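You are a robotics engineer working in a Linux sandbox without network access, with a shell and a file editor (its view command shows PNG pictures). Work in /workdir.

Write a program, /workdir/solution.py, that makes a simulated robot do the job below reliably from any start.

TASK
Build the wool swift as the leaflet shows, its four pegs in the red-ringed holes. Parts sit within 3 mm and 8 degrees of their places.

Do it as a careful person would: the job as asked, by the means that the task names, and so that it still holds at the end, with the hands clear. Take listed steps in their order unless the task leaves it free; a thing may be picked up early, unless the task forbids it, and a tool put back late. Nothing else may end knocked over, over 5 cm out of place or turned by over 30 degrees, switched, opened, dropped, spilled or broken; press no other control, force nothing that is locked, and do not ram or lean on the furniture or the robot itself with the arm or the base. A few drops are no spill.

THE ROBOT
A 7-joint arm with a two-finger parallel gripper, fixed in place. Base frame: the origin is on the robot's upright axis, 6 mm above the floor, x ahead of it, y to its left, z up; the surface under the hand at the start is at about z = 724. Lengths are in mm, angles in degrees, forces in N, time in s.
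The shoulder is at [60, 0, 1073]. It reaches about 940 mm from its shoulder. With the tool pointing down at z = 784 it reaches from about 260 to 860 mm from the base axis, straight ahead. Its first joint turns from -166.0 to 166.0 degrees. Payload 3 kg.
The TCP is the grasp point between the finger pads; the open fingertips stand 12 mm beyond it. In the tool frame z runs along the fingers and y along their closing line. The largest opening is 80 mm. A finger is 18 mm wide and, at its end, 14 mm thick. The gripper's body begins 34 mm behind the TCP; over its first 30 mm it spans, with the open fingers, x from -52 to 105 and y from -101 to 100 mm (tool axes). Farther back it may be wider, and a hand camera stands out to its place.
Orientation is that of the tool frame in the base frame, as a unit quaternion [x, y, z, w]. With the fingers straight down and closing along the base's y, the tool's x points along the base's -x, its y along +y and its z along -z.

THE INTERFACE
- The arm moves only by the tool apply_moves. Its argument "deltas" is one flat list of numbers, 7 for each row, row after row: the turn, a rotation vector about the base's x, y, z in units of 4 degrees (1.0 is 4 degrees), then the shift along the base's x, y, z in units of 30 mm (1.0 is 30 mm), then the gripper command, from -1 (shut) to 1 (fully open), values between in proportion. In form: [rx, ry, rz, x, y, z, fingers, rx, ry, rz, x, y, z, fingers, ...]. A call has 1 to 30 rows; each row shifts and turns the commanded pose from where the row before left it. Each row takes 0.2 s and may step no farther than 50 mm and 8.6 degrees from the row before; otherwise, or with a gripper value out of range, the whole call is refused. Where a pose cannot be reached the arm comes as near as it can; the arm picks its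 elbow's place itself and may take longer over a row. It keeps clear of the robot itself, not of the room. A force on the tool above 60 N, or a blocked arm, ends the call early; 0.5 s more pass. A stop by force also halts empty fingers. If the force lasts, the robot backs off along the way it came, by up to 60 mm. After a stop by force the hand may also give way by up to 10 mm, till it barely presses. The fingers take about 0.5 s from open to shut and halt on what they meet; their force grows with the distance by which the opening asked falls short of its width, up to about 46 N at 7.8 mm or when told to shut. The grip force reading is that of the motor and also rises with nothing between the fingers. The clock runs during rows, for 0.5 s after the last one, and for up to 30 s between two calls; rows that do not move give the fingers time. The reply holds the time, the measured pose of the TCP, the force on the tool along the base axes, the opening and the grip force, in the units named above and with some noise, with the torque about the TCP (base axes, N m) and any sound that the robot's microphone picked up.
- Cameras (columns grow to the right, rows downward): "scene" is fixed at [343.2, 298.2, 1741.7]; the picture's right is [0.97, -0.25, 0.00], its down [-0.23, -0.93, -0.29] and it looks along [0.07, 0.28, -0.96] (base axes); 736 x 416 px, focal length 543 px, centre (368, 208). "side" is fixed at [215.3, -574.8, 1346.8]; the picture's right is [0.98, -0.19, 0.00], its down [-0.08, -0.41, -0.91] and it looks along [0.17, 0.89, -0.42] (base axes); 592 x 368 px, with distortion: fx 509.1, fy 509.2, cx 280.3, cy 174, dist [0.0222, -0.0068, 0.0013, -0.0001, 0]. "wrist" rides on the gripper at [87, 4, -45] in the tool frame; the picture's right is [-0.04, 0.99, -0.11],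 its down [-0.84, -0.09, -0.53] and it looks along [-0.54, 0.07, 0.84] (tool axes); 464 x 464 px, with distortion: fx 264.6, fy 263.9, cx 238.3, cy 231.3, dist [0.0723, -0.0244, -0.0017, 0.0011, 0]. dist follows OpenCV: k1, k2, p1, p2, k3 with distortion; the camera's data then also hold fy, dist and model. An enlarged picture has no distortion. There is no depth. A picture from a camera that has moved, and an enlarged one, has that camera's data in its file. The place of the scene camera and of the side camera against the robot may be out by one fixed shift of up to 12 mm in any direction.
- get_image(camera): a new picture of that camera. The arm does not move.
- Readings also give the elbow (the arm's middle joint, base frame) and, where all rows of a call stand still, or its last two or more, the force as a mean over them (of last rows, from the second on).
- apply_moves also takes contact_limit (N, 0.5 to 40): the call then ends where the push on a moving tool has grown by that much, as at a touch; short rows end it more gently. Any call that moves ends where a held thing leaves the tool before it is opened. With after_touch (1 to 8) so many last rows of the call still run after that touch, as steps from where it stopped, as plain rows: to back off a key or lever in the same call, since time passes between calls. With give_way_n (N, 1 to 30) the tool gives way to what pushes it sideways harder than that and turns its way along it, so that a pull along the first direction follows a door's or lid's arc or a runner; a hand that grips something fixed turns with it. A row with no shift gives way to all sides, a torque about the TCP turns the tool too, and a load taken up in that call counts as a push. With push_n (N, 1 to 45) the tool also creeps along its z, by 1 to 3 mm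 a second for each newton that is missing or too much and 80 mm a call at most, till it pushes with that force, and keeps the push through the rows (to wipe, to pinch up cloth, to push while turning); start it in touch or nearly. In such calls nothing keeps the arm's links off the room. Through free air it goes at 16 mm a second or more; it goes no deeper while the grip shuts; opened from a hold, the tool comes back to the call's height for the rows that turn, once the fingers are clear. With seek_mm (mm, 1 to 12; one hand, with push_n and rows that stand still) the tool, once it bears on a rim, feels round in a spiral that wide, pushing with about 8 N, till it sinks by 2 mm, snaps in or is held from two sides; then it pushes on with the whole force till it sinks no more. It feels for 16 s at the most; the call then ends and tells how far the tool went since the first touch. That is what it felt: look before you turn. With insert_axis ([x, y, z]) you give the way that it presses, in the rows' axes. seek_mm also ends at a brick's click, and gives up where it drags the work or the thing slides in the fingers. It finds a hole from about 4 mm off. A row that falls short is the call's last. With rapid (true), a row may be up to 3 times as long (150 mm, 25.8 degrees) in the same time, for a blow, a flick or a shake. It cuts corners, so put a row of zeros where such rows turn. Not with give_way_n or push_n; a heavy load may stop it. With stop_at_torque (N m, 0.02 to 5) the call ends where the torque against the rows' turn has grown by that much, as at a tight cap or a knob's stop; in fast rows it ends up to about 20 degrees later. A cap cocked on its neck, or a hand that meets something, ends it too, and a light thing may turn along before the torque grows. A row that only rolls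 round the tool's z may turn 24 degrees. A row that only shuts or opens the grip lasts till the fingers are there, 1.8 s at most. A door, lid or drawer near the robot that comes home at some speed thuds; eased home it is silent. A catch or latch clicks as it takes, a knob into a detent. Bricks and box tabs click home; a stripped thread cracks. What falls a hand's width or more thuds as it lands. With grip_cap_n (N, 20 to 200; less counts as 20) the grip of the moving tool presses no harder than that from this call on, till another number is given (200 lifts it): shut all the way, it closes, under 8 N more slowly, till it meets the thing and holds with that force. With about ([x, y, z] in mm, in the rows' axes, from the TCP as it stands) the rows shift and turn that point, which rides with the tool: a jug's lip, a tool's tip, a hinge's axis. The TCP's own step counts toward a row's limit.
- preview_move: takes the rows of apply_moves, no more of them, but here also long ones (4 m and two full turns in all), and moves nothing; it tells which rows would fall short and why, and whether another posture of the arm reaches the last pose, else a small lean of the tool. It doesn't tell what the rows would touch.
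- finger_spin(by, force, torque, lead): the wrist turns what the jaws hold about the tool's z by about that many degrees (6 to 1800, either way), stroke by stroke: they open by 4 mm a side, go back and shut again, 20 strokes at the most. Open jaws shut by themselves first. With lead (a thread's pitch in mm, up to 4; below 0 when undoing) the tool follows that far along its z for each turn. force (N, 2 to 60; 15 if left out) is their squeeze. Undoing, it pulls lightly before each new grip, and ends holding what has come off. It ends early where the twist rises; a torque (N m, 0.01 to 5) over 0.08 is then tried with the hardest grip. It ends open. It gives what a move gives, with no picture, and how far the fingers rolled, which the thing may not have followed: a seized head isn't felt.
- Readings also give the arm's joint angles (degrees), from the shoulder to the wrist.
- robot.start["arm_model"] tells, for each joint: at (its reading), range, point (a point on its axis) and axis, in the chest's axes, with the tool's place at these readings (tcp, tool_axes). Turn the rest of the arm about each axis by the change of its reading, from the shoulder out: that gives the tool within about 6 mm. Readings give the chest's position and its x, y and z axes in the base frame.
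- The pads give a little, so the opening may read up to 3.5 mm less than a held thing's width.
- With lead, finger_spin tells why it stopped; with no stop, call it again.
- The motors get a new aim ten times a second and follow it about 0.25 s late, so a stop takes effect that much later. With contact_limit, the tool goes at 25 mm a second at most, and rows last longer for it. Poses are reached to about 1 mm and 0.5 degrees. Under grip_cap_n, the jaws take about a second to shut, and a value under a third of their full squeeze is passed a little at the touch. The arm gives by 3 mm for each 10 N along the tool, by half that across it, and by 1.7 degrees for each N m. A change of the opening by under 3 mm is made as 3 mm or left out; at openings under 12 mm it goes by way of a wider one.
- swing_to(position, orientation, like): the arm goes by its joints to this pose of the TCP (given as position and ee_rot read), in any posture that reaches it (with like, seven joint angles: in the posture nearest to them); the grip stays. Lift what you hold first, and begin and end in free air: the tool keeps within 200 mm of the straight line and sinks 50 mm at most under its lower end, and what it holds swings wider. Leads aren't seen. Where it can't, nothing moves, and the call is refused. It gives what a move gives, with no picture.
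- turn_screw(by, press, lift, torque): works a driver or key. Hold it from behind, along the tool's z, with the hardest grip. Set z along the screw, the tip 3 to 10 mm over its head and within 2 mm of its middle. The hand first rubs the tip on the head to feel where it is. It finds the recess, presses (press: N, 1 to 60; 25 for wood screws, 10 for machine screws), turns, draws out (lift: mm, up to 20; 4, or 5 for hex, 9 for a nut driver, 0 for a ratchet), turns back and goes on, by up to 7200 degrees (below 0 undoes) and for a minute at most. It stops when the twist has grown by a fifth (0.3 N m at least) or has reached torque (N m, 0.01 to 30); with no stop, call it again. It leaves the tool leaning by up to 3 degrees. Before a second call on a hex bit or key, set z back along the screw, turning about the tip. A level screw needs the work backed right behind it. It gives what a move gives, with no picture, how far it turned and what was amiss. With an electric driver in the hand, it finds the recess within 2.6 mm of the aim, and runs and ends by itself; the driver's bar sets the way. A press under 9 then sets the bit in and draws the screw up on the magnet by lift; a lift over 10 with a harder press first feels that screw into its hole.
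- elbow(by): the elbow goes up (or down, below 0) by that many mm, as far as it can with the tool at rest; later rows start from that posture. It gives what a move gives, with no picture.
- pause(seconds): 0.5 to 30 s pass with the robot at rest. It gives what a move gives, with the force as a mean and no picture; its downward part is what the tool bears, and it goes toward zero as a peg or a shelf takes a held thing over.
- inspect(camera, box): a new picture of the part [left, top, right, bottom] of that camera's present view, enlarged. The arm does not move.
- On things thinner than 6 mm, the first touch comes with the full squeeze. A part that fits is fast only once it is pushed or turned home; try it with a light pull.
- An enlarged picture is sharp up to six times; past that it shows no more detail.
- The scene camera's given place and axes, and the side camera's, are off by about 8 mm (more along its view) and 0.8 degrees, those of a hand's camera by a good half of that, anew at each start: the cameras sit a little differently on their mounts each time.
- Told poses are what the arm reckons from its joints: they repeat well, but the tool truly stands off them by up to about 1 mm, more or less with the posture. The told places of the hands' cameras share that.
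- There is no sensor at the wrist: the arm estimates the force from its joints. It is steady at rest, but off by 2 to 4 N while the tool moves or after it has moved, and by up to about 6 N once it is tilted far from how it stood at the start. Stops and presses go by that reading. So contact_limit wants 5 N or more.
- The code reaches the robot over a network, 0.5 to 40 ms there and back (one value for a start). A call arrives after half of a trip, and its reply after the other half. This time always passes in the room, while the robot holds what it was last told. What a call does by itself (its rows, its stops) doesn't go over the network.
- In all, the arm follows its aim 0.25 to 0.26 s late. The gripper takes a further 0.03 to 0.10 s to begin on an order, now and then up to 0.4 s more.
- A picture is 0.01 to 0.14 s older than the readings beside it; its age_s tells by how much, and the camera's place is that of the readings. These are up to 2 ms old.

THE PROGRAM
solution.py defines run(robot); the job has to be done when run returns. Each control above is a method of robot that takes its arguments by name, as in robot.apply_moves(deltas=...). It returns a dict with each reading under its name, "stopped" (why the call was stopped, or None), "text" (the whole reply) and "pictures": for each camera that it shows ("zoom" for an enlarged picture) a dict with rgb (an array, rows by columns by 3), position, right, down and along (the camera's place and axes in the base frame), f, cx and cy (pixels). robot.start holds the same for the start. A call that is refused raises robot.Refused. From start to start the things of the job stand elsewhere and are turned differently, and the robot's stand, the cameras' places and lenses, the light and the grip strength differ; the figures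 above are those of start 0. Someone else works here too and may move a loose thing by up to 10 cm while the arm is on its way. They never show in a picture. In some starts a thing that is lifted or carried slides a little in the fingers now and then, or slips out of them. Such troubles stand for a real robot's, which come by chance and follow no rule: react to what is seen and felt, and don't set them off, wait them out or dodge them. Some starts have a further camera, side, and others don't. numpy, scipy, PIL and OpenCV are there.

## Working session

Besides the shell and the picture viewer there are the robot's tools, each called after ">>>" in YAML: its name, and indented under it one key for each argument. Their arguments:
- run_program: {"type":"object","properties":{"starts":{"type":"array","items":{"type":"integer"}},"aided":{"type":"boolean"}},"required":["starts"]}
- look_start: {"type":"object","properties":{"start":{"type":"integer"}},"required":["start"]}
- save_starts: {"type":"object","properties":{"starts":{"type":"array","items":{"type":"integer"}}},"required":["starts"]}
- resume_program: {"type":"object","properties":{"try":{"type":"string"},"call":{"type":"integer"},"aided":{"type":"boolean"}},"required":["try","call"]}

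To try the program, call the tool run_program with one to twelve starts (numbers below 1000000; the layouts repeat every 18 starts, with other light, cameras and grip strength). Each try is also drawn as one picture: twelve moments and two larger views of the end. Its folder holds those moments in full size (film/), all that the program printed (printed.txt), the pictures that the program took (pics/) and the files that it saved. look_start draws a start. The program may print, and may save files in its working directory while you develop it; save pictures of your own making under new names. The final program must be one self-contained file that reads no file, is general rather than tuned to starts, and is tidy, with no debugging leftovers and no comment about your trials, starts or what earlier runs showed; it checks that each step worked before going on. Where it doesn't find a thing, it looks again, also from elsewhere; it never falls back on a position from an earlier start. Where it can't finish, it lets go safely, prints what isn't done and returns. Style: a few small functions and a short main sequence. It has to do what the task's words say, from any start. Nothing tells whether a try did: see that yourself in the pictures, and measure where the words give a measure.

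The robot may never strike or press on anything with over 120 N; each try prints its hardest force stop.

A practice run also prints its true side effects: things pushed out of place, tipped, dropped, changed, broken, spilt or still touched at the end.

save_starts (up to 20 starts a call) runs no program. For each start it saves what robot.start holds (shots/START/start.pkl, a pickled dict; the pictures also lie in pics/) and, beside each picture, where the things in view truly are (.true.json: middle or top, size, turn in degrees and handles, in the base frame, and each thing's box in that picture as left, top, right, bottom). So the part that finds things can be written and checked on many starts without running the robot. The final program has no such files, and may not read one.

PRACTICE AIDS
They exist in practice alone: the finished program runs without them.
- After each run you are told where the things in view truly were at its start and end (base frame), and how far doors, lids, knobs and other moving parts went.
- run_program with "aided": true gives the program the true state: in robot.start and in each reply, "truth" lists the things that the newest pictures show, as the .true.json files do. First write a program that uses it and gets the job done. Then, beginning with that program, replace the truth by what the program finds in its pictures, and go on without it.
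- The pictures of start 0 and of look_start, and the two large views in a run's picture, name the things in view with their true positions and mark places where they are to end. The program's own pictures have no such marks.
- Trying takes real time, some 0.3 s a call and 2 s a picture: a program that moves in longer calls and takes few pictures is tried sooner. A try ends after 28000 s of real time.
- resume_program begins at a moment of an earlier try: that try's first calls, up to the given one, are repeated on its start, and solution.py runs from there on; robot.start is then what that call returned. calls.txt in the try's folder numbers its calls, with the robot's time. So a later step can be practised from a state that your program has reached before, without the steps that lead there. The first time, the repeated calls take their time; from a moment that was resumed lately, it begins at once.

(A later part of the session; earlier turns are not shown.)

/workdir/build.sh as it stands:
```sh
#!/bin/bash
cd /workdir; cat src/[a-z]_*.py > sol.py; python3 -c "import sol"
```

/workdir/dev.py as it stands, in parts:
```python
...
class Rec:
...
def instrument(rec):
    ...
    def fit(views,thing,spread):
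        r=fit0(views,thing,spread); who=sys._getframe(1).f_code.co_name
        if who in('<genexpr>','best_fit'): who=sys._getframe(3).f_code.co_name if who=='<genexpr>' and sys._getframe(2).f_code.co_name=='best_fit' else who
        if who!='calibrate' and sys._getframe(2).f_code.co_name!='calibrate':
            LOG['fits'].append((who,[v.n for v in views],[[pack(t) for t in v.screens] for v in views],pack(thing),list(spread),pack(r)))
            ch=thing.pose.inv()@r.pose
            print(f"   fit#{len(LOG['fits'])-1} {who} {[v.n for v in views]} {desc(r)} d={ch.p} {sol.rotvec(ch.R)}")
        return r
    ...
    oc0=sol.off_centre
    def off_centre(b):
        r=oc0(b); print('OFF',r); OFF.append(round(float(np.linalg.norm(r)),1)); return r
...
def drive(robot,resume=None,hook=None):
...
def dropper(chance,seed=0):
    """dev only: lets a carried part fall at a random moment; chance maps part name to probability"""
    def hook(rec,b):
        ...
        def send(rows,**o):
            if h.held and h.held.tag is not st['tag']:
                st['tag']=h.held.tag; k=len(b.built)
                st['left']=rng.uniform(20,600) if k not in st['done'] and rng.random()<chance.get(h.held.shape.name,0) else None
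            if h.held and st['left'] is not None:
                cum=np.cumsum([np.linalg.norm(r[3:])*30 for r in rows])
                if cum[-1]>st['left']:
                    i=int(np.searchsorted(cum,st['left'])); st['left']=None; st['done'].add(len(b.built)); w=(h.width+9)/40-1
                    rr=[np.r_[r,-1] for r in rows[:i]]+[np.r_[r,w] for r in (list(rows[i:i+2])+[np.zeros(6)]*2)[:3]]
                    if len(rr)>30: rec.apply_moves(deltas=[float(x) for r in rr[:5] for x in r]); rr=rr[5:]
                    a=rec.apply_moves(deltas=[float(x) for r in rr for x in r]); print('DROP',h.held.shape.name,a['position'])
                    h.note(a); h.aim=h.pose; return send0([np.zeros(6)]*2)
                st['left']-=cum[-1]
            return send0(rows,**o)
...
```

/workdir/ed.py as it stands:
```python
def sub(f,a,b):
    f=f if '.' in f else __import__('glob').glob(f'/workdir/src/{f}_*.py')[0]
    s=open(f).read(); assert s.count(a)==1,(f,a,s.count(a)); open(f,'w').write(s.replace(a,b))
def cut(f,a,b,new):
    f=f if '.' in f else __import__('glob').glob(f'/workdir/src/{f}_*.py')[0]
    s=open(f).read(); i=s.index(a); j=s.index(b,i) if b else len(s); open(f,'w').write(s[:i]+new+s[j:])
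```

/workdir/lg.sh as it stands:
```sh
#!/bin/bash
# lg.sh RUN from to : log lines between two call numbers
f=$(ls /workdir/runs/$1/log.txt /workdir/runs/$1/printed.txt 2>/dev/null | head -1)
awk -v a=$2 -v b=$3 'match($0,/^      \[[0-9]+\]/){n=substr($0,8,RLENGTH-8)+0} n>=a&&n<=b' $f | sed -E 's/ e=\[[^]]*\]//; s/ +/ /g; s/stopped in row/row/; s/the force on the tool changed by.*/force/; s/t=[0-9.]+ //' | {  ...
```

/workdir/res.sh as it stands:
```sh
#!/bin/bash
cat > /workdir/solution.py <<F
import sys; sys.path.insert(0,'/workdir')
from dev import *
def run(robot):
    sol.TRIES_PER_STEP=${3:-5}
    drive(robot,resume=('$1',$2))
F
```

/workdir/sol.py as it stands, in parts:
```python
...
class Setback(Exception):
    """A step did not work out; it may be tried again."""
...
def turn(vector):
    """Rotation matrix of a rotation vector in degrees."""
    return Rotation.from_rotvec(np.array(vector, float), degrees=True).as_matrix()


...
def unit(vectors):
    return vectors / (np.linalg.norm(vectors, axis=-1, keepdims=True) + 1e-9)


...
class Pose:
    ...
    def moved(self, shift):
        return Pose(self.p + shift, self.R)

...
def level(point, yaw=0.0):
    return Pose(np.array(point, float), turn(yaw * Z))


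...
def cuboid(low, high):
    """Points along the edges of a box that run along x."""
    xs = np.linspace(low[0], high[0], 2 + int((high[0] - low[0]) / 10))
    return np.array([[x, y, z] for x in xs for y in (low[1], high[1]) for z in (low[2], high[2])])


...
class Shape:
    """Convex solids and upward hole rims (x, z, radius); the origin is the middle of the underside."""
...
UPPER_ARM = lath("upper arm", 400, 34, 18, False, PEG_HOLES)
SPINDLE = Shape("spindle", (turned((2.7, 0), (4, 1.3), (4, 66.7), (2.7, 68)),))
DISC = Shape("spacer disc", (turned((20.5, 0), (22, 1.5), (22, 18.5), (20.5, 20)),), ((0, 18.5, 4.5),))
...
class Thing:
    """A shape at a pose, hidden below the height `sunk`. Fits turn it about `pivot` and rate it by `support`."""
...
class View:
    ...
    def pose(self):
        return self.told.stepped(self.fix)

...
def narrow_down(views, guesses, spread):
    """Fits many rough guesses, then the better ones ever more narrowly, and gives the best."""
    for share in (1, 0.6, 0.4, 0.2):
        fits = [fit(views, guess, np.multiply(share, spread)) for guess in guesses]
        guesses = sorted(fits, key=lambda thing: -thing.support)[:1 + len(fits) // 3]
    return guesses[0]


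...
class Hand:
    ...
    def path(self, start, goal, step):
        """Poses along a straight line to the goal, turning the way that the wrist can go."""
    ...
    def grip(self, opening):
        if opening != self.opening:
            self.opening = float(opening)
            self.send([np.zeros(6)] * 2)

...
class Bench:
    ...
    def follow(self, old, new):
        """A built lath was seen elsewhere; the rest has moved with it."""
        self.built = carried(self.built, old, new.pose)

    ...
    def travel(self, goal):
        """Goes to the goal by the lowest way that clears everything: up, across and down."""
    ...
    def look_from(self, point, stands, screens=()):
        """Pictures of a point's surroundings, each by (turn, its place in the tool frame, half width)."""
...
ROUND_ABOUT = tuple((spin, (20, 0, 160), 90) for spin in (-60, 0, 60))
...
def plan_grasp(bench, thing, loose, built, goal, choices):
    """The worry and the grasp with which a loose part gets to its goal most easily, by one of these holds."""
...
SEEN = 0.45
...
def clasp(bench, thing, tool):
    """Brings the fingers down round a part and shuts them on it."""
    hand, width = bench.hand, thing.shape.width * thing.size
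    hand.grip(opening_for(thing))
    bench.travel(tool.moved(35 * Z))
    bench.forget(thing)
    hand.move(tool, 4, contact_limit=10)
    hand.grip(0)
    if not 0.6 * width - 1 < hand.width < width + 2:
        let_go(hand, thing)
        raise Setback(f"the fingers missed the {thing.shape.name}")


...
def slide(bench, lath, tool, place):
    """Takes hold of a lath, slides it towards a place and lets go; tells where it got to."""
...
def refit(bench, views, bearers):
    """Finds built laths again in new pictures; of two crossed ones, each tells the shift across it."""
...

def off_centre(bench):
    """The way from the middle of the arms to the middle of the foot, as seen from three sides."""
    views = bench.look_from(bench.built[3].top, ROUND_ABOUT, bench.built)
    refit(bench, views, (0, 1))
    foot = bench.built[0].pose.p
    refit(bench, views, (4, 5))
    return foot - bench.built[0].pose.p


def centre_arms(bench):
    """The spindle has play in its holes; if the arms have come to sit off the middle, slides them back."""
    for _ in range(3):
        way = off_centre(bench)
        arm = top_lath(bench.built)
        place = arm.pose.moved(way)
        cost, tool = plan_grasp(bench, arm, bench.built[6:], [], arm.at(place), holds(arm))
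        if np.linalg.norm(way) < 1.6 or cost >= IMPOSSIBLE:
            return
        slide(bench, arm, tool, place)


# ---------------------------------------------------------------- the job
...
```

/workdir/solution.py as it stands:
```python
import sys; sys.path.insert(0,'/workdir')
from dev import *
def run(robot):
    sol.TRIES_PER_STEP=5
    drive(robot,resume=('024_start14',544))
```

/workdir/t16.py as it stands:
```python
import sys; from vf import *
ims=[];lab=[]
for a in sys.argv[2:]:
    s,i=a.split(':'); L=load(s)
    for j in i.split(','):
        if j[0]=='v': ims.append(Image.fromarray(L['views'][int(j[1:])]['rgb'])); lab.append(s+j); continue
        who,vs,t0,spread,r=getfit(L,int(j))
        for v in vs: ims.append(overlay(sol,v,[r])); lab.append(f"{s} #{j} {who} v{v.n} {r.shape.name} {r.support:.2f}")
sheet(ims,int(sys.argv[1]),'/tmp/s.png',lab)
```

```bash
cd /workdir && cut -c1-170 runs/029_start12/log.txt; ./lg.sh 027_start17 258 290 | grep -v -E 'find_laths|swing' | cut -c1-170 | head -20; python3 t16.py 3 029_start12:2 030_start14:2
```

```text
      [597] t=917.9 apply  n=18 p=[389.0, 475.1, 929.7] e=[-0.2  0.4 -0.2] F=[0.1, -0.1, 1.3] w=79.7 j=[80, 17, -25, 120, 10, 45, 52]  
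      [599] t=920.5 apply  n=10 p=[380.3, 492.6, 929.6] e=[ 0.1  0.3 -0.3] F=[-2.0, -0.6, 0.3] w=79.7 j=[71, 17, -15, 118, 6, 45, -4]  
      [601] t=923.0 apply  n=10 p=[360.6, 493.4, 929.3] e=[ 0.4  0.  -0.7] F=[-0.2, 1.9, 0.3] w=79.7 j=[66, 16, -8, 120, 3, 44, -60]  
   fit#0 refit [598, 600, 602] base bar p=[372.36 469.68 732.6 ] yaw=26.2 tilt=0.0 sup=0.21 d=[-0.   -6.81  0.  ] [ 0.   -0.01 -1.18]
Setback: the base bar is not where it was put
      [603] t=924.7 apply  n=5 p=[360.9, 493.6, 1082.5] e=[ 0.4  0.3 -0.4] F=[-0.5, 0.6, 0.8] w=79.7 j=[65, 5, -6, 111, 0, 64, -59]  
The wool swift is built.
      [604] t=927.2 apply  n=10 p=[287.8, 350.5, 1152.7] e=[ 0.5  0.8 -0.3] F=[-0.1, 0.7, 0.9] w=79.7 j=[62, -26, -4, 133, -2, 72, 2]  
END built 10 cpu 0.968883332
 [258] apply n=5 p=[433.0, 218.4, 934.4] F=[0.5, 0.0, -0.6] w=80.0 
 [260] apply n=6 p=[606.6, 265.5, 934.6] F=[-0.4, -1.4, -1.7] w=80.0 
 fit#1 narrow_down [255, 257, 259, 261] upper arm p=[498.46 299.78 735.38] yaw=16.6 tilsup=0.18 d=[-0.21 -0.04 -0.35] [-1.46 0.22 0.07]
 fit#2 narrow_down [255, 257, 259, 261] upper arm p=[520.16 306.19 754.07] yaw=16.5 tilsup=0.16 d=[17.21 1.8 -1.63] [-7.38 -0.46 1.46]
 fit#3 narrow_down [255, 257, 259, 261] upper arm p=[504.87 305.32 789.77] yaw=13.6 tilsup=0.15 d=[ 2.22 4.91 14.07] [ 4.04 3.02 -1.54]
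 fit#4 narrow_down [255, 257, 259, 261] upper arm p=[506.54 300.09 799.71] yaw=12.9 tilsup=0.19 d=[ 2.47 -0.57 6.01] [ 1.75 5.63 -2.17]
 fit#5 narrow_down [255, 257, 259, 261] upper arm p=[503.88 300.72 752.2 ] yaw=16.1 tilsup=0.14 d=[0.39 0.73 4.48] [-14.49 2.75 1.5 ]
 fit#6 narrow_down [255, 257, 259, 261] upper arm p=[510.44 300.84 764.88] yaw=14.3 tilsup=0.11 d=[ 7.09 -0.85 4.24] [ 1.06 -0.02 -0.73]
 fit#7 narrow_down [255, 257, 259, 261] upper arm p=[515.43 298.5 775.54] yaw=12.8 tilsup=0.10 d=[ 9.56 -4.41 -6.29] [-0.55 -0.03 -2.11]
 fit#8 narrow_down [255, 257, 259, 261] upper arm p=[509.62 291.57 786.67] yaw=12.8 tilsup=0.10 d=[ 0.63 -9.6 -9.57] [-2.69 0.18 -2.11]
 fit#9 narrow_down [255, 257, 259, 261] upper arm p=[481.65 293.02 746.04] yaw=15.9 tilsup=0.11 d=[-23.22 -0.96 -3.29] [-10.27 0.68 0.95]
 fit#10 narrow_down [255, 257, 259, 261] upper arm p=[490.93 294.08 748.19] yaw=18.1 tilsup=0.15 d=[-12.41 -2.33 -13.37] [-2.32 -1.34 3.04]
 fit#11 narrow_down [255, 257, 259, 261] upper arm p=[515.05 310.11 791.72] yaw=16.5 tilsup=0.26 d=[10.5 6.9 14.52] [6.55 0.93 1.42]
 fit#12 narrow_down [255, 257, 259, 261] upper arm p=[516.37 307.22 797.45] yaw=16.7 tilsup=0.71 d=[12.8 3.77 5.49] [20.37 -2.6 2.13]
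 fit#13 narrow_down [255, 257, 259, 261] upper arm p=[515.91 308.65 797.11] yaw=16.6 tilsup=0.94 d=[ 0.05 1.29 -0.85] [ 4.05 -0.09 -0.01]
 fit#14 narrow_down [255, 257, 259, 261] upper arm p=[515.9 308.73 797.04] yaw=16.6 tilsup=0.90 d=[-0.78 -0.92 5.43] [18.03 0.17 0.07]
 fit#15 narrow_down [255, 257, 259, 261] upper arm p=[518.45 302.04 800.12] yaw=12.6 tilsup=0.29 d=[11.95 -0.71 1.62] [ 0.39 3.11 -0.36]
 fit#16 narrow_down [255, 257, 259, 261] upper arm p=[498.54 299.8 735.36] yaw=16.6 tilsup=0.18 d=[ 0.09 -0. -0.02] [-0.12 0.01 0.01]
 fit#17 narrow_down [255, 257, 259, 261] upper arm p=[524.31 307.36 751.26] yaw=16.7 tilsup=0.16 d=[ 4.29 0.3 -2.82] [-7.65 0.21 0.3 ]
 fit#18 narrow_down [255, 257, 259, 261] upper arm p=[515.89 308.82 797.09] yaw=16.6 tilsup=0.94 d=[ 0.03 0.14 -0.08] [ 0.52 -0.01 -0. ]Traceback (most recent call last):
  File "/workdir/t16.py", line 7, in <module>
    who,vs,t0,spread,r=getfit(L,int(j))
                       ~~~~~~^^^^^^^^^^
  File "/workdir/vf.py", line 5, in getfit
    who,ns,scr,t0,spread,r=L['fits'][i]; vs=[]
                           ~~~~~~~~~^^^
IndexError: list index out of range
```

View /tmp/s.png

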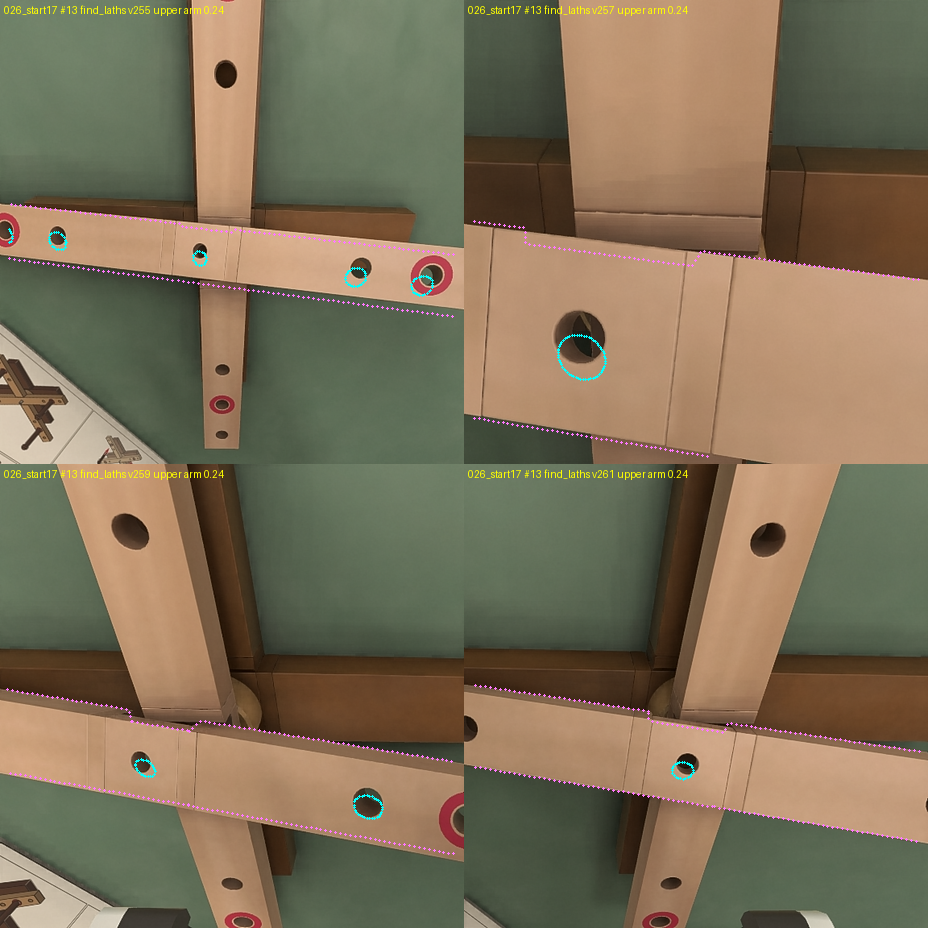

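```bash
cd /workdir && python3 - <<'E'
from ed import *
sub('f','''    bench.travel(tool.moved(35 * Z))
''','''    bench.travel(tool.moved(35 * unit(Z - tool.R[2, 1] * tool.R[:, 1])))
''')
cut('f','def off_centre(','def centre_arms(','''def off_centre(bench):
    """The way from the middle of the arms to the middle of the foot, as seen from three sides."""
    views = bench.look_from(bench.built[3].top, ROUND_ABOUT, bench.built[3:])
    refit(bench, views, (4, 5))
    middle = bench.built[0].pose
    guesses = [Thing(FOOT, middle @ level([0, 0, 0], spin), bench.size) for spin in range(0, 90, 6)]
    foot = narrow_down(views, guesses, [2, 2, 0.3, 0, 0, 2])
    if foot.support < SEEN:
        raise Setback("the foot is not to be seen under the arms")
    return (foot.pose.p - middle.p) * [1, 1, 0]


''')
sub('a','''SPINDLE = Shape(''','''FOOT = Shape("foot", tuple(cuboid((-145, -22, 0), (145, 22, 20)) @ turn(yaw * Z) for yaw in (0, 90)))
SPINDLE = Shape(''')
sub('dev.py',"if who in('<genexpr>','best_fit')","if who in('<genexpr>','best_fit','narrow_down_')")
sub('dev.py','''            print(f"   fit#''','''            if who!='narrow_down' or r.support>.5: print(f"   fit#''')
E
./build.sh; ./res.sh 024_start12 596
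```

```text
(no output)
```

>>> resume_program:
  try: "024_start12"
  call: 596

```text
start 12: the program ran to its end; ended at 931 s after 10 calls; force stops 0; side effects: none; picture: runs/031_start12/film.png
truly, at the start (base frame, mm): 
truly, at the end (base frame, mm): swift base bar middle [371.0, 480.0, 742.0], turned 18.0 degrees; swift cross bar middle [371.0, 480.0, 742.0], turned 107.0 degrees; steel spindle middle [370.0, 478.0, 767.0], turned -29.0 degrees; swift spacer disc middle [370.0, 479.0, 760.0], turned 133.0 degrees; swift arm middle [369.0, 478.0, 778.0], turned -2.0 degrees; swift arm middle [369.0, 477.0, 778.0], turned -92.0 degrees; swift peg middle [500.0, 473.0, 822.0], turned -6.0 degrees; swift peg middle [239.0, 482.0, 823.0], turned -1.0 degrees; swift peg middle [364.0, 346.0, 822.0], turned -99.0 degrees; swift peg middle [373.0, 608.0, 823.0], turned -46.0 degrees
built 10 misfit 0 off [3.3] |
```

```bash
cd /workdir && ./res.sh 024_start14 544
```

```text
(no output)
```

>>> resume_program:
  try: "024_start14"
  call: 544

```text
start 14: the program ran to its end; ended at 843 s after 10 calls; force stops 0; side effects: none; picture: runs/032_start14/film.png
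truly, at the start (base frame, mm): 
truly, at the end (base frame, mm): swift base bar middle [73.0, 606.0, 749.0], turned 45.0 degrees; swift cross bar middle [73.0, 607.0, 749.0], turned -45.0 degrees; steel spindle middle [71.0, 607.0, 777.0], turned -11.0 degrees; swift spacer disc middle [72.0, 607.0, 770.0], turned -117.0 degrees; swift arm middle [70.0, 608.0, 789.0], turned -160.0 degrees; swift arm middle [70.0, 607.0, 789.0], turned -70.0 degrees; swift peg middle [21.0, 739.0, 837.0], turned 68.0 degrees; swift peg middle [120.0, 475.0, 837.0], turned -10.0 degrees; swift peg middle [203.0, 657.0, 837.0], turned 23.0 degrees; swift peg middle [-62.0, 559.0, 837.0], turned -7.0 degrees
built 10 misfit 0 off [3.4] |
```

```bash
cd /workdir && ./res.sh 024_start17 238
```

```text
(no output)
```

>>> resume_program:
  try: "024_start17"
  call: 238

```text
start 17: the program ran to its end; ended at 579 s after 159 calls; force stops 0; side effects: none; picture: runs/033_start17/film.png
truly, at the start (base frame, mm): 
truly, at the end (base frame, mm): swift base bar middle [504.0, 307.0, 746.0], turned 106.0 degrees; swift cross bar middle [505.0, 307.0, 746.0], turned -164.0 degrees; steel spindle middle [504.0, 307.0, 775.0], turned 5.0 degrees; swift spacer disc middle [504.0, 306.0, 767.0], turned 167.0 degrees; swift arm middle [505.0, 306.0, 787.0], turned 106.0 degrees; swift arm middle [505.0, 306.0, 787.0], turned -165.0 degrees; swift peg middle [465.0, 449.0, 837.0], turned -71.0 degrees; swift peg middle [545.0, 163.0, 837.0], turned -47.0 degrees; swift peg middle [362.0, 267.0, 837.0], turned 43.0 degrees; swift peg middle [648.0, 345.0, 837.0], turned -32.0 degrees
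built 10 misfit 0.5 off [1.5] |
```

```bash
cd /workdir && python3 - <<'E'
from ed import *
sub('f','plan_grasp(bench, arm, bench.built[6:], [], ','plan_grasp(bench, arm, [], bench.built, ')
E
./build.sh; ./res.sh 024_start12 596
```

```text
(no output)
```

>>> resume_program:
  try: "024_start12"
  call: 596

```text
start 12: the program ran to its end; ended at 951 s after 24 calls; force stops 0; side effects: none; picture: runs/034_start12/film.png
truly, at the start (base frame, mm): 
truly, at the end (base frame, mm): swift base bar middle [371.0, 480.0, 742.0], turned 18.0 degrees; swift cross bar middle [371.0, 480.0, 742.0], turned 107.0 degrees; steel spindle middle [371.0, 480.0, 767.0], turned -29.0 degrees; swift spacer disc middle [371.0, 480.0, 760.0], turned 133.0 degrees; swift arm middle [371.0, 480.0, 778.0], turned -2.0 degrees; swift arm middle [371.0, 480.0, 778.0], turned -92.0 degrees; swift peg middle [501.0, 475.0, 822.0], turned -6.0 degrees; swift peg middle [240.0, 485.0, 823.0], turned -1.0 degrees; swift peg middle [366.0, 349.0, 822.0], turned -99.0 degrees; swift peg middle [376.0, 611.0, 822.0], turned -46.0 degrees
built 10 misfit 0 off [3.3] |
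```

```bash
cd /workdir && ./res.sh 024_start14 544
```

```text
(no output)
```

>>> resume_program:
  try: "024_start14"
  call: 544

```text
start 14: the program ran to its end; ended at 863 s after 25 calls; force stops 0; side effects: none; picture: runs/035_start14/film.png
truly, at the start (base frame, mm): 
truly, at the end (base frame, mm): swift base bar middle [73.0, 606.0, 749.0], turned 45.0 degrees; swift cross bar middle [73.0, 607.0, 749.0], turned -45.0 degrees; steel spindle middle [73.0, 606.0, 777.0], turned -12.0 degrees; swift spacer disc middle [72.0, 607.0, 770.0], turned -117.0 degrees; swift arm middle [73.0, 606.0, 789.0], turned -160.0 degrees; swift arm middle [73.0, 606.0, 789.0], turned -70.0 degrees; swift peg middle [24.0, 739.0, 837.0], turned 68.0 degrees; swift peg middle [123.0, 474.0, 837.0], turned -10.0 degrees; swift peg middle [206.0, 656.0, 837.0], turned 23.0 degrees; swift peg middle [-60.0, 557.0, 837.0], turned -6.0 degrees
built 10 misfit 0 off [3.4] |
```

```bash
cd /workdir && cat runs/034*/log.txt runs/035*/log.txt | sed -E 's/ j=.*\]//' | cut -c1-170
```

```text
      [597] t=920.2 apply  n=18 p=[389.4, 475.1, 929.6] e=[ 0.2  0.4 -0.3] F=[-0.7, 1.8, 1.6] w=79.7  
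      [599] t=922.7 apply  n=10 p=[379.8, 493.0, 929.4] e=[-0.3  0.7 -0.6] F=[1.3, 1.2, 1.1] w=79.7  
      [601] t=925.1 apply  n=9 p=[360.0, 493.7, 929.6] e=[-0.2  0.5 -0.5] F=[0.8, 0.1, 2.1] w=79.7  
   fit#0 refit [598, 600, 602] lower arm p=[369.27 476.89 769.98] yaw=-2.0 tilt=0.1 sup=0.94 d=[-0.    1.16  0.12] [-0.05 -0.13 -0.04]
   fit#1 refit [598, 600, 602] upper arm p=[369.52 476.88 769.84] yaw=88.0 tilt=0.1 sup=0.67 d=[-0.   -0.25 -0.02] [ 0.03 -0.05  0.02]
   fit#15 narrow_down [598, 600, 602] foot p=[371.4  479.52 732.58] yaw=107.2 tilt=0.0 sup=0.84 d=[ 2.05 -2.51 -0.02] [0.   0.   1.85]
   fit#16 narrow_down [598, 600, 602] foot p=[371.4  479.52 732.57] yaw=107.2 tilt=0.0 sup=0.84 d=[ 1.78 -2.71 -0.03] [ 0.    0.   -4.14]
   fit#17 narrow_down [598, 600, 602] foot p=[371.41 479.53 732.57] yaw=107.2 tilt=0.0 sup=0.84 d=[ 0.   -0.01 -0.01] [ 0.    0.   -0.01]
   fit#18 narrow_down [598, 600, 602] foot p=[371.4  479.53 732.57] yaw=107.2 tilt=0.0 sup=0.84 d=[ 0.01 -0.01 -0.01] [0.   0.   0.01]
   fit#20 narrow_down [598, 600, 602] foot p=[371.4  479.47 732.61] yaw=107.2 tilt=0.0 sup=0.79 d=[ 2.81 -2.74  0.02] [0.   0.   3.57]
   fit#23 narrow_down [598, 600, 602] foot p=[371.4  479.53 732.57] yaw=107.2 tilt=0.0 sup=0.84 d=[ 0.  0. -0.] [0. 0. 0.]
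   fit#24 narrow_down [598, 600, 602] foot p=[371.41 479.53 732.57] yaw=107.2 tilt=0.0 sup=0.84 d=[-0. -0. -0.] [ 0.  0. -0.]
   fit#25 narrow_down [598, 600, 602] foot p=[371.4  479.52 732.61] yaw=107.2 tilt=0.0 sup=0.83 d=[ 0.05 -0.01 -0.  ] [0.   0.   0.03]
   fit#26 narrow_down [598, 600, 602] foot p=[371.4  479.53 732.57] yaw=107.2 tilt=0.0 sup=0.84 d=[ 0. -0. -0.] [ 0.  0. -0.]
   fit#27 narrow_down [598, 600, 602] foot p=[371.41 479.53 732.57] yaw=107.2 tilt=0.0 sup=0.83 d=[-0. -0. -0.] [ 0.  0. -0.]
OFF [ 1.88  2.65 -0.  ]
      [603] t=928.4 apply  n=2 p=[359.9, 493.7, 929.4] e=[-0.3  0.5 -0.7] F=[0.8, -0.2, 1.9] w=44.9  
      [604] t=929.9 apply  n=5 p=[370.9, 519.2, 819.1] e=[-0.2  0.7 -1.1] F=[-0.2, -0.1, 1.3] w=44.9  
      [605] t=932.5 apply {'contact_limit': 10} n=10 p=[371.1, 518.7, 784.4] e=[-0.   0.3 -1.1] F=[1.2, 1.1, 2.7] w=44.9  
      [606] t=933.6 apply  n=2 p=[371.0, 518.9, 784.5] e=[-0.1  0.5 -1. ] F=[1.1, 0.7, 2.1] w=31.4  
      [607] t=934.5 apply {'contact_limit': 15} n=2 p=[372.2, 521.2, 784.6] e=[-0.8  0.1 -1. ] F=[0.6, -0.9, 1.7] w=31.4  
      [608] t=935.4 apply  n=2 p=[373.3, 521.4, 784.7] e=[-0.3  0.  -0.9] F=[-0.5, 0.8, 1.7] w=31.4  
      [609] t=936.5 apply  n=2 p=[373.3, 521.4, 784.7] e=[-0.3  0.  -0.9] F=[0.5, 1.1, 2.0] w=45.4  
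      [610] t=938.5 apply  n=7 p=[373.2, 522.0, 825.2] e=[-0.4  0.6 -0.4] F=[0.6, 2.1, 1.3] w=45.4  
      [611] t=941.8 apply  n=14 p=[389.3, 476.5, 929.9] e=[-0.5  0.9 -0.7] F=[2.5, 1.3, -0.8] w=45.4  
      [613] t=944.4 apply  n=10 p=[380.0, 494.5, 930.2] e=[-0.8  1.3 -0.4] F=[1.2, 1.6, -0.2] w=45.4  
      [615] t=946.9 apply  n=10 p=[360.1, 495.3, 930.2] e=[-0.9  1.4 -0.3] F=[0.6, 1.3, 2.0] w=45.4  
   fit#28 refit [612, 614, 616] lower arm p=[369.6  479.18 770.22] yaw=-2.2 tilt=0.0 sup=0.40 d=[-0.    2.3   0.35] [-0.03 -0.01 -0.21]
Setback: the lower arm is not where it was put
      [617] t=948.6 apply  n=5 p=[359.9, 495.3, 1083.5] e=[-0.9  1.   0.4] F=[1.3, 1.5, 1.0] w=45.4  
The wool swift is built.
      [618] t=951.1 apply  n=10 p=[287.9, 351.3, 1151.8] e=[-0.7  1.2 -1. ] F=[-0.7, 0.8, 0.3] w=45.4  
END built 10 cpu 2.716801734
      [545] t=831.6 apply  n=16 p=[87.9, 616.9, 939.7] e=[-1.1  0.3 -0.3] F=[-0.6, -2.7, 0.7] w=79.8  
      [547] t=834.2 apply  n=10 p=[71.6, 626.4, 940.6] e=[-0.7 -0.4  0.5] F=[-0.5, -2.0, 1.5] w=79.8  
      [549] t=836.7 apply  n=10 p=[53.9, 616.3, 940.0] e=[-1.  -1.   0.1] F=[-0.5, -1.2, 0.9] w=79.8  
   fit#0 refit [546, 548, 550] lower arm p=[ 71.15 607.88 780.11] yaw=20.2 tilt=0.1 sup=0.99 d=[-0.    1.06  0.1 ] [ 0.01 -0.08 -0.18]
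   fit#1 refit [546, 548, 550] upper arm p=[ 71.01 607.82 780.14] yaw=110.4 tilt=0.0 sup=0.61 d=[-0.    0.16  0.13] [-0.03 -0.02  0.22]
   fit#2 narrow_down [546, 548, 550] foot p=[ 74.12 606.57 739.54] yaw=44.6 tilt=0.0 sup=0.97 d=[ 1.03 -3.19 -0.06] [ 0.    0.   -5.58]
   fit#15 narrow_down [546, 548, 550] foot p=[ 73.9  608.5  739.57] yaw=133.5 tilt=0.0 sup=0.50 d=[-1.26 -2.69 -0.03] [0.   0.   5.28]
   fit#16 narrow_down [546, 548, 550] foot p=[ 74.12 606.57 739.55] yaw=134.6 tilt=0.0 sup=0.97 d=[-3.07 -1.35 -0.05] [0.   0.   0.41]
   fit#17 narrow_down [546, 548, 550] foot p=[ 74.13 606.57 739.53] yaw=134.6 tilt=0.0 sup=0.98 d=[-0.01 -0.01 -0.02] [0. 0. 0.]
   fit#18 narrow_down [546, 548, 550] foot p=[ 74.13 606.57 739.53] yaw=44.6 tilt=0.0 sup=0.98 d=[ 0.   -0.01 -0.01] [ 0.  0. -0.]
   fit#19 narrow_down [546, 548, 550] foot p=[ 74.12 606.58 739.55] yaw=134.6 tilt=0.0 sup=0.98 d=[-1.55  1.16 -0.02] [0.   0.   1.13]
   fit#23 narrow_down [546, 548, 550] foot p=[ 74.13 606.57 739.54] yaw=134.6 tilt=0.0 sup=0.98 d=[-0.01  0.01 -0.01] [0. 0. 0.]
   fit#24 narrow_down [546, 548, 550] foot p=[ 74.13 606.57 739.52] yaw=134.6 tilt=0.0 sup=0.98 d=[-0.    0.   -0.01] [0. 0. 0.]
   fit#25 narrow_down [546, 548, 550] foot p=[ 74.13 606.57 739.52] yaw=44.6 tilt=0.0 sup=0.98 d=[ 0.    0.   -0.01] [0. 0. 0.]
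   fit#26 narrow_down [546, 548, 550] foot p=[ 74.13 606.57 739.52] yaw=44.6 tilt=0.0 sup=0.97 d=[ 0. -0. -0.] [0. 0. 0.]
   fit#27 narrow_down [546, 548, 550] foot p=[ 74.13 606.57 739.52] yaw=134.6 tilt=0.0 sup=0.98 d=[ 0. -0. -0.] [ 0.  0. -0.]
OFF [ 3.12 -1.26 -0.  ]
      [551] t=839.8 apply  n=2 p=[54.0, 616.2, 939.9] e=[-0.9 -1.1 -0. ] F=[-0.6, -1.6, 0.9] w=46.7  
      [552] t=841.7 apply  n=7 p=[56.4, 646.9, 830.2] e=[-0.6 -0.7  0.3] F=[0.2, -1.6, 0.4] w=46.7  
      [553] t=844.2 apply {'contact_limit': 10} n=10 p=[56.2, 646.8, 795.8] e=[-0.8 -0.9  1. ] F=[0.2, -1.9, 1.1] w=46.7  
      [554] t=845.3 apply  n=2 p=[56.2, 646.8, 795.8] e=[-0.8 -0.9  1. ] F=[0.0, -1.9, 1.0] w=33.9  
      [555] t=846.2 apply {'contact_limit': 15} n=2 p=[59.6, 645.4, 795.8] e=[-0.6 -1.1  1.2] F=[-0.8, -0.8, 2.4] w=33.9  
      [556] t=847.1 apply  n=2 p=[59.6, 645.4, 795.8] e=[-0.5 -1.7  1.2] F=[-0.5, -0.5, 2.6] w=33.9  
      [557] t=848.0 apply  n=2 p=[59.5, 645.9, 795.7] e=[-0.5 -1.7  1.1] F=[0.2, -2.3, 2.7] w=33.9  
      [558] t=849.1 apply  n=2 p=[59.4, 646.2, 795.0] e=[-0.6 -1.4  0.4] F=[-2.1, -1.3, 0.8] w=46.9  
      [559] t=850.9 apply  n=6 p=[59.0, 646.5, 834.1] e=[-0.9 -1.4  0.2] F=[0.0, -0.7, 0.0] w=46.9  
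      [560] t=853.8 apply  n=12 p=[88.6, 618.1, 940.6] e=[-0.5 -1.   1.4] F=[-1.2, -1.5, 0.7] w=46.9  
      [562] t=856.3 apply  n=10 p=[72.1, 627.9, 940.5] e=[ 0.1 -1.3  1.5] F=[0.5, -1.4, 0.9] w=46.9  
      [564] t=858.8 apply  n=10 p=[54.3, 618.3, 940.3] e=[ 0.1 -1.2  1.5] F=[-0.6, -2.2, 0.2] w=46.9  
   fit#28 refit [561, 563, 565] lower arm p=[ 71.81 605.66 779.98] yaw=20.3 tilt=0.0 sup=0.37 d=[-0.   -2.31 -0.03] [-0.04 -0.   -0.06]
Setback: the lower arm is not where it was put
      [566] t=860.5 apply  n=5 p=[54.4, 618.0, 1090.0] e=[-0.1 -1.6  1.7] F=[-0.6, -0.6, 0.5] w=46.9  
The wool swift is built.
      [567] t=863.0 apply  n=10 p=[69.1, 458.1, 1159.8] e=[ 0.6 -1.2  1.6] F=[-1.0, -1.6, 1.0] w=46.9  
END built 10 cpu 2.534310141
```

```bash
cd /workdir && python3 - <<'E'
from ed import *
sub('f','refit(bench, views, (4, 5))','refit(bench, views, (4,))')
sub('f','''            return
        slide(bench, arm, tool, place)
''','''            return
        bench.follow(arm, slide(bench, arm, tool, place))
        bench.hand.grip(80)
''')
sub('dev.py','rng.uniform(20,600)','rng.uniform(15,400)')
E
./build.sh; cat > inj.py <<'E'
import sys; sys.path.insert(0,'/workdir')
from dev import *
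def run(robot):
    sol.TRIES_PER_STEP=7
    drive(robot,hook=dropper({'spindle':0.75,'peg':0.15,'base bar':.25,'cross bar':.3,'spacer disc':.5,'lower arm':.3,'upper arm':.3}))
E
cp inj.py solution.py
```

```text
(no output)
```

>>> run_program:
  starts: [40,41,42,43,44,45,46,47,48,49,50,51]

```text
start 40: the program ran to its end; ended at 1427 s after 802 calls; force stops 0; side effects: none; picture: runs/036_start40/film.png
truly, at the start (base frame, mm): swift base bar middle [306.0, 540.0, 733.0], turned 109.0 degrees; swift cross bar middle [491.0, 625.0, 733.0], turned -67.0 degrees; steel spindle middle [592.0, 242.0, 760.0], turned -46.0 degrees; swift spacer disc middle [569.0, 380.0, 733.0], turned -140.0 degrees; swift arm middle [260.0, 757.0, 732.0], turned 53.0 degrees; swift arm middle [105.0, 786.0, 732.0], turned 42.0 degrees; swift peg middle [635.0, 352.0, 781.0], turned -27.0 degrees; swift peg middle [678.0, 290.0, 781.0], turned -46.0 degrees; swift peg middle [665.0, 380.0, 781.0], turned -54.0 degrees; swift peg middle [717.0, 328.0, 781.0], turned -46.0 degrees
truly, at the end (base frame, mm): swift base bar middle [306.0, 540.0, 733.0], turned 109.0 degrees; swift cross bar middle [306.0, 539.0, 733.0], turned 19.0 degrees; steel spindle middle [306.0, 540.0, 759.0], turned -62.0 degrees; swift spacer disc middle [383.0, 519.0, 745.0], turned 14.0 degrees; swift arm middle [260.0, 757.0, 732.0], turned 53.0 degrees; swift arm middle [105.0, 786.0, 732.0], turned 42.0 degrees; swift peg middle [635.0, 352.0, 781.0], turned -27.0 degrees; swift peg middle [678.0, 290.0, 781.0], turned -46.0 degrees; swift peg middle [665.0, 380.0, 781.0], turned -54.0 degrees; swift peg middle [717.0, 328.0, 781.0], turned -46.0 degrees
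built 3 misfit 1.1 off [] | 106:spindle slipped | 139:spindle slipped | 217:spacer disc slipped | 313:not found: spacer disc | 407:not found: spacer disc | 501:not found: spacer disc | 609:not found: spacer disc | 704:not found: spacer disc | 798:not found: spacer disc

start 41: the program ran to its end; ended at 718 s after 422 calls; force stops 0; side effects: none; picture: runs/036_start41/film.png
truly, at the start (base frame, mm): swift base bar middle [799.0, -63.0, 746.0], turned 46.0 degrees; swift cross bar middle [717.0, 365.0, 746.0], turned 171.0 degrees; steel spindle middle [568.0, -340.0, 773.0], turned -95.0 degrees; swift spacer disc middle [729.0, -471.0, 746.0], turned -41.0 degrees; swift arm middle [708.0, 264.0, 745.0], turned 7.0 degrees; swift arm middle [481.0, -272.0, 745.0], turned 82.0 degrees; swift peg middle [666.0, -323.0, 793.0], turned -95.0 degrees; swift peg middle [662.0, -373.0, 793.0], turned -95.0 degrees; swift peg middle [719.0, -327.0, 793.0], turned -95.0 degrees; swift peg middle [715.0, -377.0, 793.0], turned -95.0 degrees
truly, at the end (base frame, mm): swift base bar middle [640.0, 0.0, 746.0], turned -10.0 degrees; swift cross bar middle [640.0, 0.0, 746.0], turned 80.0 degrees; steel spindle middle [640.0, 0.0, 772.0], turned 67.0 degrees; swift spacer disc middle [735.0, -427.0, 746.0], turned -41.0 degrees; swift arm middle [708.0, 264.0, 745.0], turned 7.0 degrees; swift arm middle [481.0, -272.0, 745.0], turned 82.0 degrees; swift peg middle [666.0, -323.0, 793.0], turned -95.0 degrees; swift peg middle [662.0, -373.0, 793.0], turned -95.0 degrees; swift peg middle [719.0, -327.0, 793.0], turned -95.0 degrees; swift peg middle [715.0, -377.0, 793.0], turned -95.0 degrees
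built 3 misfit 0.6 off [] | 139:spindle slipped | 188:spindle slipped | 285:spacer disc slipped | 306:there is no room to take and fit spacer disc | 326:there is no room to take and fit spacer disc | 346:there is no room to take and fit spacer disc | 376:there is no room to take and fit spacer disc | 398:there is no room to take and fit spacer disc | 418:there is no room to take and fit spacer disc

start 42: the program ran to its end; ended at 546 s after 332 calls; force stops 0; side effects: none; picture: runs/036_start42/film.png
truly, at the start (base frame, mm): 
truly, at the end (base frame, mm): 
built 2 misfit 0.9 off [] | 83:cross bar slipped | 136:spindle has shifted in fingers | 140:spindle slipped | 174:there is no room to take and fit spindle | 206:there is no room to take and fit spindle | 260:there is no room to take and fit spindle | 294:there is no room to take and fit spindle | 328:there is no room to take and fit spindle

start 43: the program ran to its end; ended at 2211 s after 1297 calls; force stops 0; side effects: none; picture: runs/036_start43/film.png
truly, at the start (base frame, mm): swift base bar middle [369.0, 482.0, 742.0], turned -145.0 degrees; swift cross bar middle [526.0, 295.0, 742.0], turned 59.0 degrees; steel spindle middle [582.0, 178.0, 768.0], turned -51.0 degrees; swift spacer disc middle [595.0, 36.0, 742.0], turned -72.0 degrees; swift arm middle [303.0, 694.0, 741.0], turned 33.0 degrees; swift arm middle [181.0, 757.0, 741.0], turned 44.0 degrees; swift peg middle [642.0, 257.0, 787.0], turned -51.0 degrees; swift peg middle [673.0, 220.0, 787.0], turned -51.0 degrees; swift peg middle [682.0, 290.0, 787.0], turned -51.0 degrees; swift peg middle [713.0, 252.0, 787.0], turned -51.0 degrees; wool swift leaflet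 middle [643.0, 597.0, 871.0], turned -53.0 degrees
truly, at the end (base frame, mm): swift base bar middle [351.0, 492.0, 742.0], turned -146.0 degrees; swift cross bar middle [350.0, 492.0, 742.0], turned 124.0 degrees; steel spindle middle [351.0, 492.0, 767.0], turned -23.0 degrees; swift spacer disc middle [351.0, 493.0, 760.0], turned -28.0 degrees; swift arm middle [351.0, 492.0, 778.0], turned 32.0 degrees; swift arm middle [351.0, 492.0, 778.0], turned -58.0 degrees; swift peg middle [240.0, 423.0, 822.0], turned -4.0 degrees; swift peg middle [281.0, 603.0, 822.0], turned 1.0 degrees; swift peg middle [462.0, 562.0, 822.0], turned -19.0 degrees; swift peg middle [601.0, 453.0, 741.0], turned 22.0 degrees
built 9 misfit 1.6 off [] | 87:cross bar slipped | 113:arm did not get to [379. 583. 758.] (stopped in row 8: force | 170:spindle slipped | 346:spindle slipped | 414:spacer disc slipped | 507:upper arm slipped | 543:not found: upper arm | 598:peg slipped | 668:peg slipped | 773:there is no room to take and fit peg | 855:not found: peg | 953:not found: peg | 1035:not found: peg | 1121:not found: peg | 1207:not found: peg | 1293:not found: peg

start 44: the program ran to its end; ended at 574 s after 407 calls; force stops 0; side effects: none; picture: runs/036_start44/film.png
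truly, at the start (base frame, mm): 
truly, at the end (base frame, mm): swift base bar middle [260.0, 500.0, 744.0], turned -30.0 degrees; swift cross bar middle [260.0, 501.0, 744.0], turned 60.0 degrees; steel spindle middle [260.0, 500.0, 770.0], turned -12.0 degrees; swift spacer disc middle [260.0, 500.0, 763.0], turned 9.0 degrees; swift arm middle [260.0, 500.0, 782.0], turned -31.0 degrees; swift arm middle [260.0, 500.0, 782.0], turned -120.0 degrees; swift peg middle [140.0, 571.0, 829.0], turned 26.0 degrees; swift peg middle [378.0, 431.0, 829.0], turned -19.0 degrees; swift peg middle [330.0, 620.0, 829.0], turned -12.0 degrees; swift peg middle [190.0, 381.0, 829.0], turned -87.0 degrees
built 10 misfit 0.8 off [0.3] | 156:fingers missed spacer disc | 248:upper arm slipped

start 45: the program ran to its end; ended at 626 s after 359 calls; force stops 0; side effects: none; picture: runs/036_start45/film.png
truly, at the start (base frame, mm): 
truly, at the end (base frame, mm): 
built 2 misfit 0.5 off [] | 130:spindle slipped | 163:there is no room to take and fit spindle | 195:there is no room to take and fit spindle | 227:there is no room to take and fit spindle | 281:there is no room to take and fit spindle | 321:there is no room to take and fit spindle | 355:there is no room to take and fit spindle

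start 46: the program ran to its end; ended at 619 s after 402 calls; force stops 0; side effects: none; picture: runs/036_start46/film.png
truly, at the start (base frame, mm): 
truly, at the end (base frame, mm): swift base bar middle [260.0, 521.0, 744.0], turned 60.0 degrees; swift cross bar middle [260.0, 521.0, 744.0], turned 150.0 degrees; steel spindle middle [259.0, 521.0, 772.0], turned -42.0 degrees; swift spacer disc middle [260.0, 522.0, 765.0], turned -176.0 degrees; swift arm middle [260.0, 522.0, 784.0], turned -121.0 degrees; swift arm middle [260.0, 522.0, 784.0], turned -31.0 degrees; swift peg middle [333.0, 644.0, 832.0], turned 48.0 degrees; swift peg middle [187.0, 399.0, 832.0], turned -19.0 degrees; swift peg middle [382.0, 450.0, 832.0], turned -26.0 degrees; swift peg middle [138.0, 595.0, 832.0], turned -71.0 degrees
built 10 misfit 1.0 off [1.0] | 130:spindle slipped | 223:lower arm slipped

start 47: the program ran to its end; ended at 744 s after 477 calls; force stops 0; side effects: none; picture: runs/036_start47/film.png
truly, at the start (base frame, mm): 
truly, at the end (base frame, mm): swift base bar middle [375.0, 422.0, 737.0], turned -75.0 degrees; swift cross bar middle [375.0, 422.0, 737.0], turned -165.0 degrees; steel spindle middle [376.0, 421.0, 765.0], turned -41.0 degrees; swift spacer disc middle [376.0, 420.0, 757.0], turned -44.0 degrees; swift arm middle [376.0, 421.0, 777.0], turned 105.0 degrees; swift arm middle [377.0, 421.0, 777.0], turned -165.0 degrees; swift peg middle [414.0, 283.0, 826.0], turned 49.0 degrees; swift peg middle [238.0, 384.0, 826.0], turned 3.0 degrees; swift peg middle [516.0, 458.0, 825.0], turned -93.0 degrees; swift peg middle [339.0, 560.0, 825.0], turned 15.0 degrees
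built 10 misfit 1.4 off [1.0] | 85:base bar slipped | 140:spindle slipped | 310:peg slipped

start 48: the program ran to its end; ended at 1233 s after 737 calls; force stops 0; side effects: none; picture: runs/036_start48/film.png
truly, at the start (base frame, mm): 
truly, at the end (base frame, mm): swift base bar middle [380.0, 497.0, 742.0], turned 28.0 degrees; swift cross bar middle [380.0, 497.0, 742.0], turned 118.0 degrees; steel spindle middle [380.0, 497.0, 767.0], turned -51.0 degrees; swift spacer disc middle [379.0, 497.0, 760.0], turned 44.0 degrees; swift arm middle [379.0, 497.0, 778.0], turned 28.0 degrees; swift arm middle [379.0, 497.0, 778.0], turned -63.0 degrees; swift peg middle [264.0, 436.0, 823.0], turned 39.0 degrees; swift peg middle [251.0, 368.0, 740.0], turned 162.0 degrees; swift peg middle [495.0, 558.0, 823.0], turned -37.0 degrees; swift peg middle [320.0, 613.0, 822.0], turned -19.0 degrees
built 9 misfit 0.8 off [] | 83:cross bar slipped | 128:spindle is not where it was | 161:spindle slipped | 374:peg slipped | 487:arm did not get to [ 253.  634. 1325.] (None) | 488:arm did not get to [ 254.  633. 1327.] (None) | 489:arm did not get to [ 254.  633. 1327.] (None) | 490:arm did not get to [ 253.  632. 1327.] (None) | 625:peg does not sit in its place | 733:not found: peg

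start 49: the program ran to its end; ended at 672 s after 450 calls; force stops 0; side effects: none; picture: runs/036_start49/film.png
truly, at the start (base frame, mm): 
truly, at the end (base frame, mm): swift base bar middle [361.0, 400.0, 741.0], turned 179.0 degrees; swift cross bar middle [360.0, 400.0, 741.0], turned -91.0 degrees; steel spindle middle [360.0, 401.0, 770.0], turned -102.0 degrees; swift spacer disc middle [360.0, 401.0, 762.0], turned 9.0 degrees; swift arm middle [361.0, 401.0, 783.0], turned -1.0 degrees; swift arm middle [361.0, 400.0, 783.0], turned -92.0 degrees; swift peg middle [357.0, 253.0, 833.0], turned -36.0 degrees; swift peg middle [365.0, 548.0, 833.0], turned -96.0 degrees; swift peg middle [213.0, 405.0, 833.0], turned -6.0 degrees; swift peg middle [508.0, 397.0, 833.0], turned -81.0 degrees
built 10 misfit 0.9 off [0.6] | 138:spindle slipped | 205:spacer disc slipped | 398:peg slipped

start 50: the program ran to its end; ended at 1407 s after 802 calls; force stops 0; side effects: none; picture: runs/036_start50/film.png
truly, at the start (base frame, mm): 
truly, at the end (base frame, mm): 
built 2 misfit 1.0 off [] | 114:cross bar slipped | 187:spindle slipped | 307:not found: spindle | 393:not found: spindle | 489:not found: spindle | 628:not found: spindle | 714:not found: spindle | 798:not found: spindle

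start 51: the program ran to its end; ended at 616 s after 414 calls; force stops 0; side effects: none; picture: runs/036_start51/film.png
truly, at the start (base frame, mm): 
truly, at the end (base frame, mm): swift base bar middle [261.0, 579.0, 734.0], turned 69.0 degrees; swift cross bar middle [261.0, 579.0, 734.0], turned 159.0 degrees; steel spindle middle [261.0, 579.0, 761.0], turned 0.0 degrees; swift spacer disc middle [261.0, 578.0, 754.0], turned 12.0 degrees; swift arm middle [261.0, 578.0, 772.0], turned 69.0 degrees; swift arm middle [262.0, 578.0, 772.0], turned -21.0 degrees; swift peg middle [309.0, 705.0, 818.0], turned -46.0 degrees; swift peg middle [213.0, 451.0, 818.0], turned -1.0 degrees; swift peg middle [135.0, 627.0, 818.0], turned -6.0 degrees; swift peg middle [389.0, 530.0, 818.0], turned 93.0 degrees
built 10 misfit 1.1 off [0.8] | 290:peg slipped
```

```bash
cd /workdir; for s in 40 41 42 43 45 48 50; do echo $s $(grep -E 'DROP' runs/036_start$s/log.txt | cut -c6-50 | tr '\n' ';'); done; cat > t33.py <<'E'
import sys; from vf import *
# last ROUND_ABOUT-like or survey view nearest to a point
ims=[];lab=[]
import glob
for s in sys.argv[1:]:
    f=sorted(glob.glob(f'runs/{s}/film/*'))
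    print([x.split('/')[-1] for x in f][-4:])
    break
E
python3 t33.py 036_start42
```

```text
40 spindle [592.4, 242.0, 815.3];spacer disc [374.2, 546.9, 836.4];
41 spindle [675.5, -87.0, 779.0];spacer disc [720.0, -397.1, 888.4];
42 cross bar [407.2, 391.3, 792.5];spindle [574.3, 212.6, 849.0];
43 cross bar [380.2, 581.1, 785.8];spindle [519.2, 310.7, 832.3];spacer disc [542.9, 175.5, 800.7];upper arm [362.2, 591.7, 834.2];peg [616.2, 419.7, 950.8];peg [427.0, 369.8, 951.8];
45 spindle [499.9, -290.1, 837.1];
48 cross bar [486.8, 402.1, 817.0];spindle [509.4, 394.8, 831.6];peg [679.6, 306.4, 979.4];
50 cross bar [160.7, 680.5, 795.2];spindle [441.9, 315.7, 842.0];
['08_296s.png', '09_373s.png', '10_440s.png', '11_546s.png']
```

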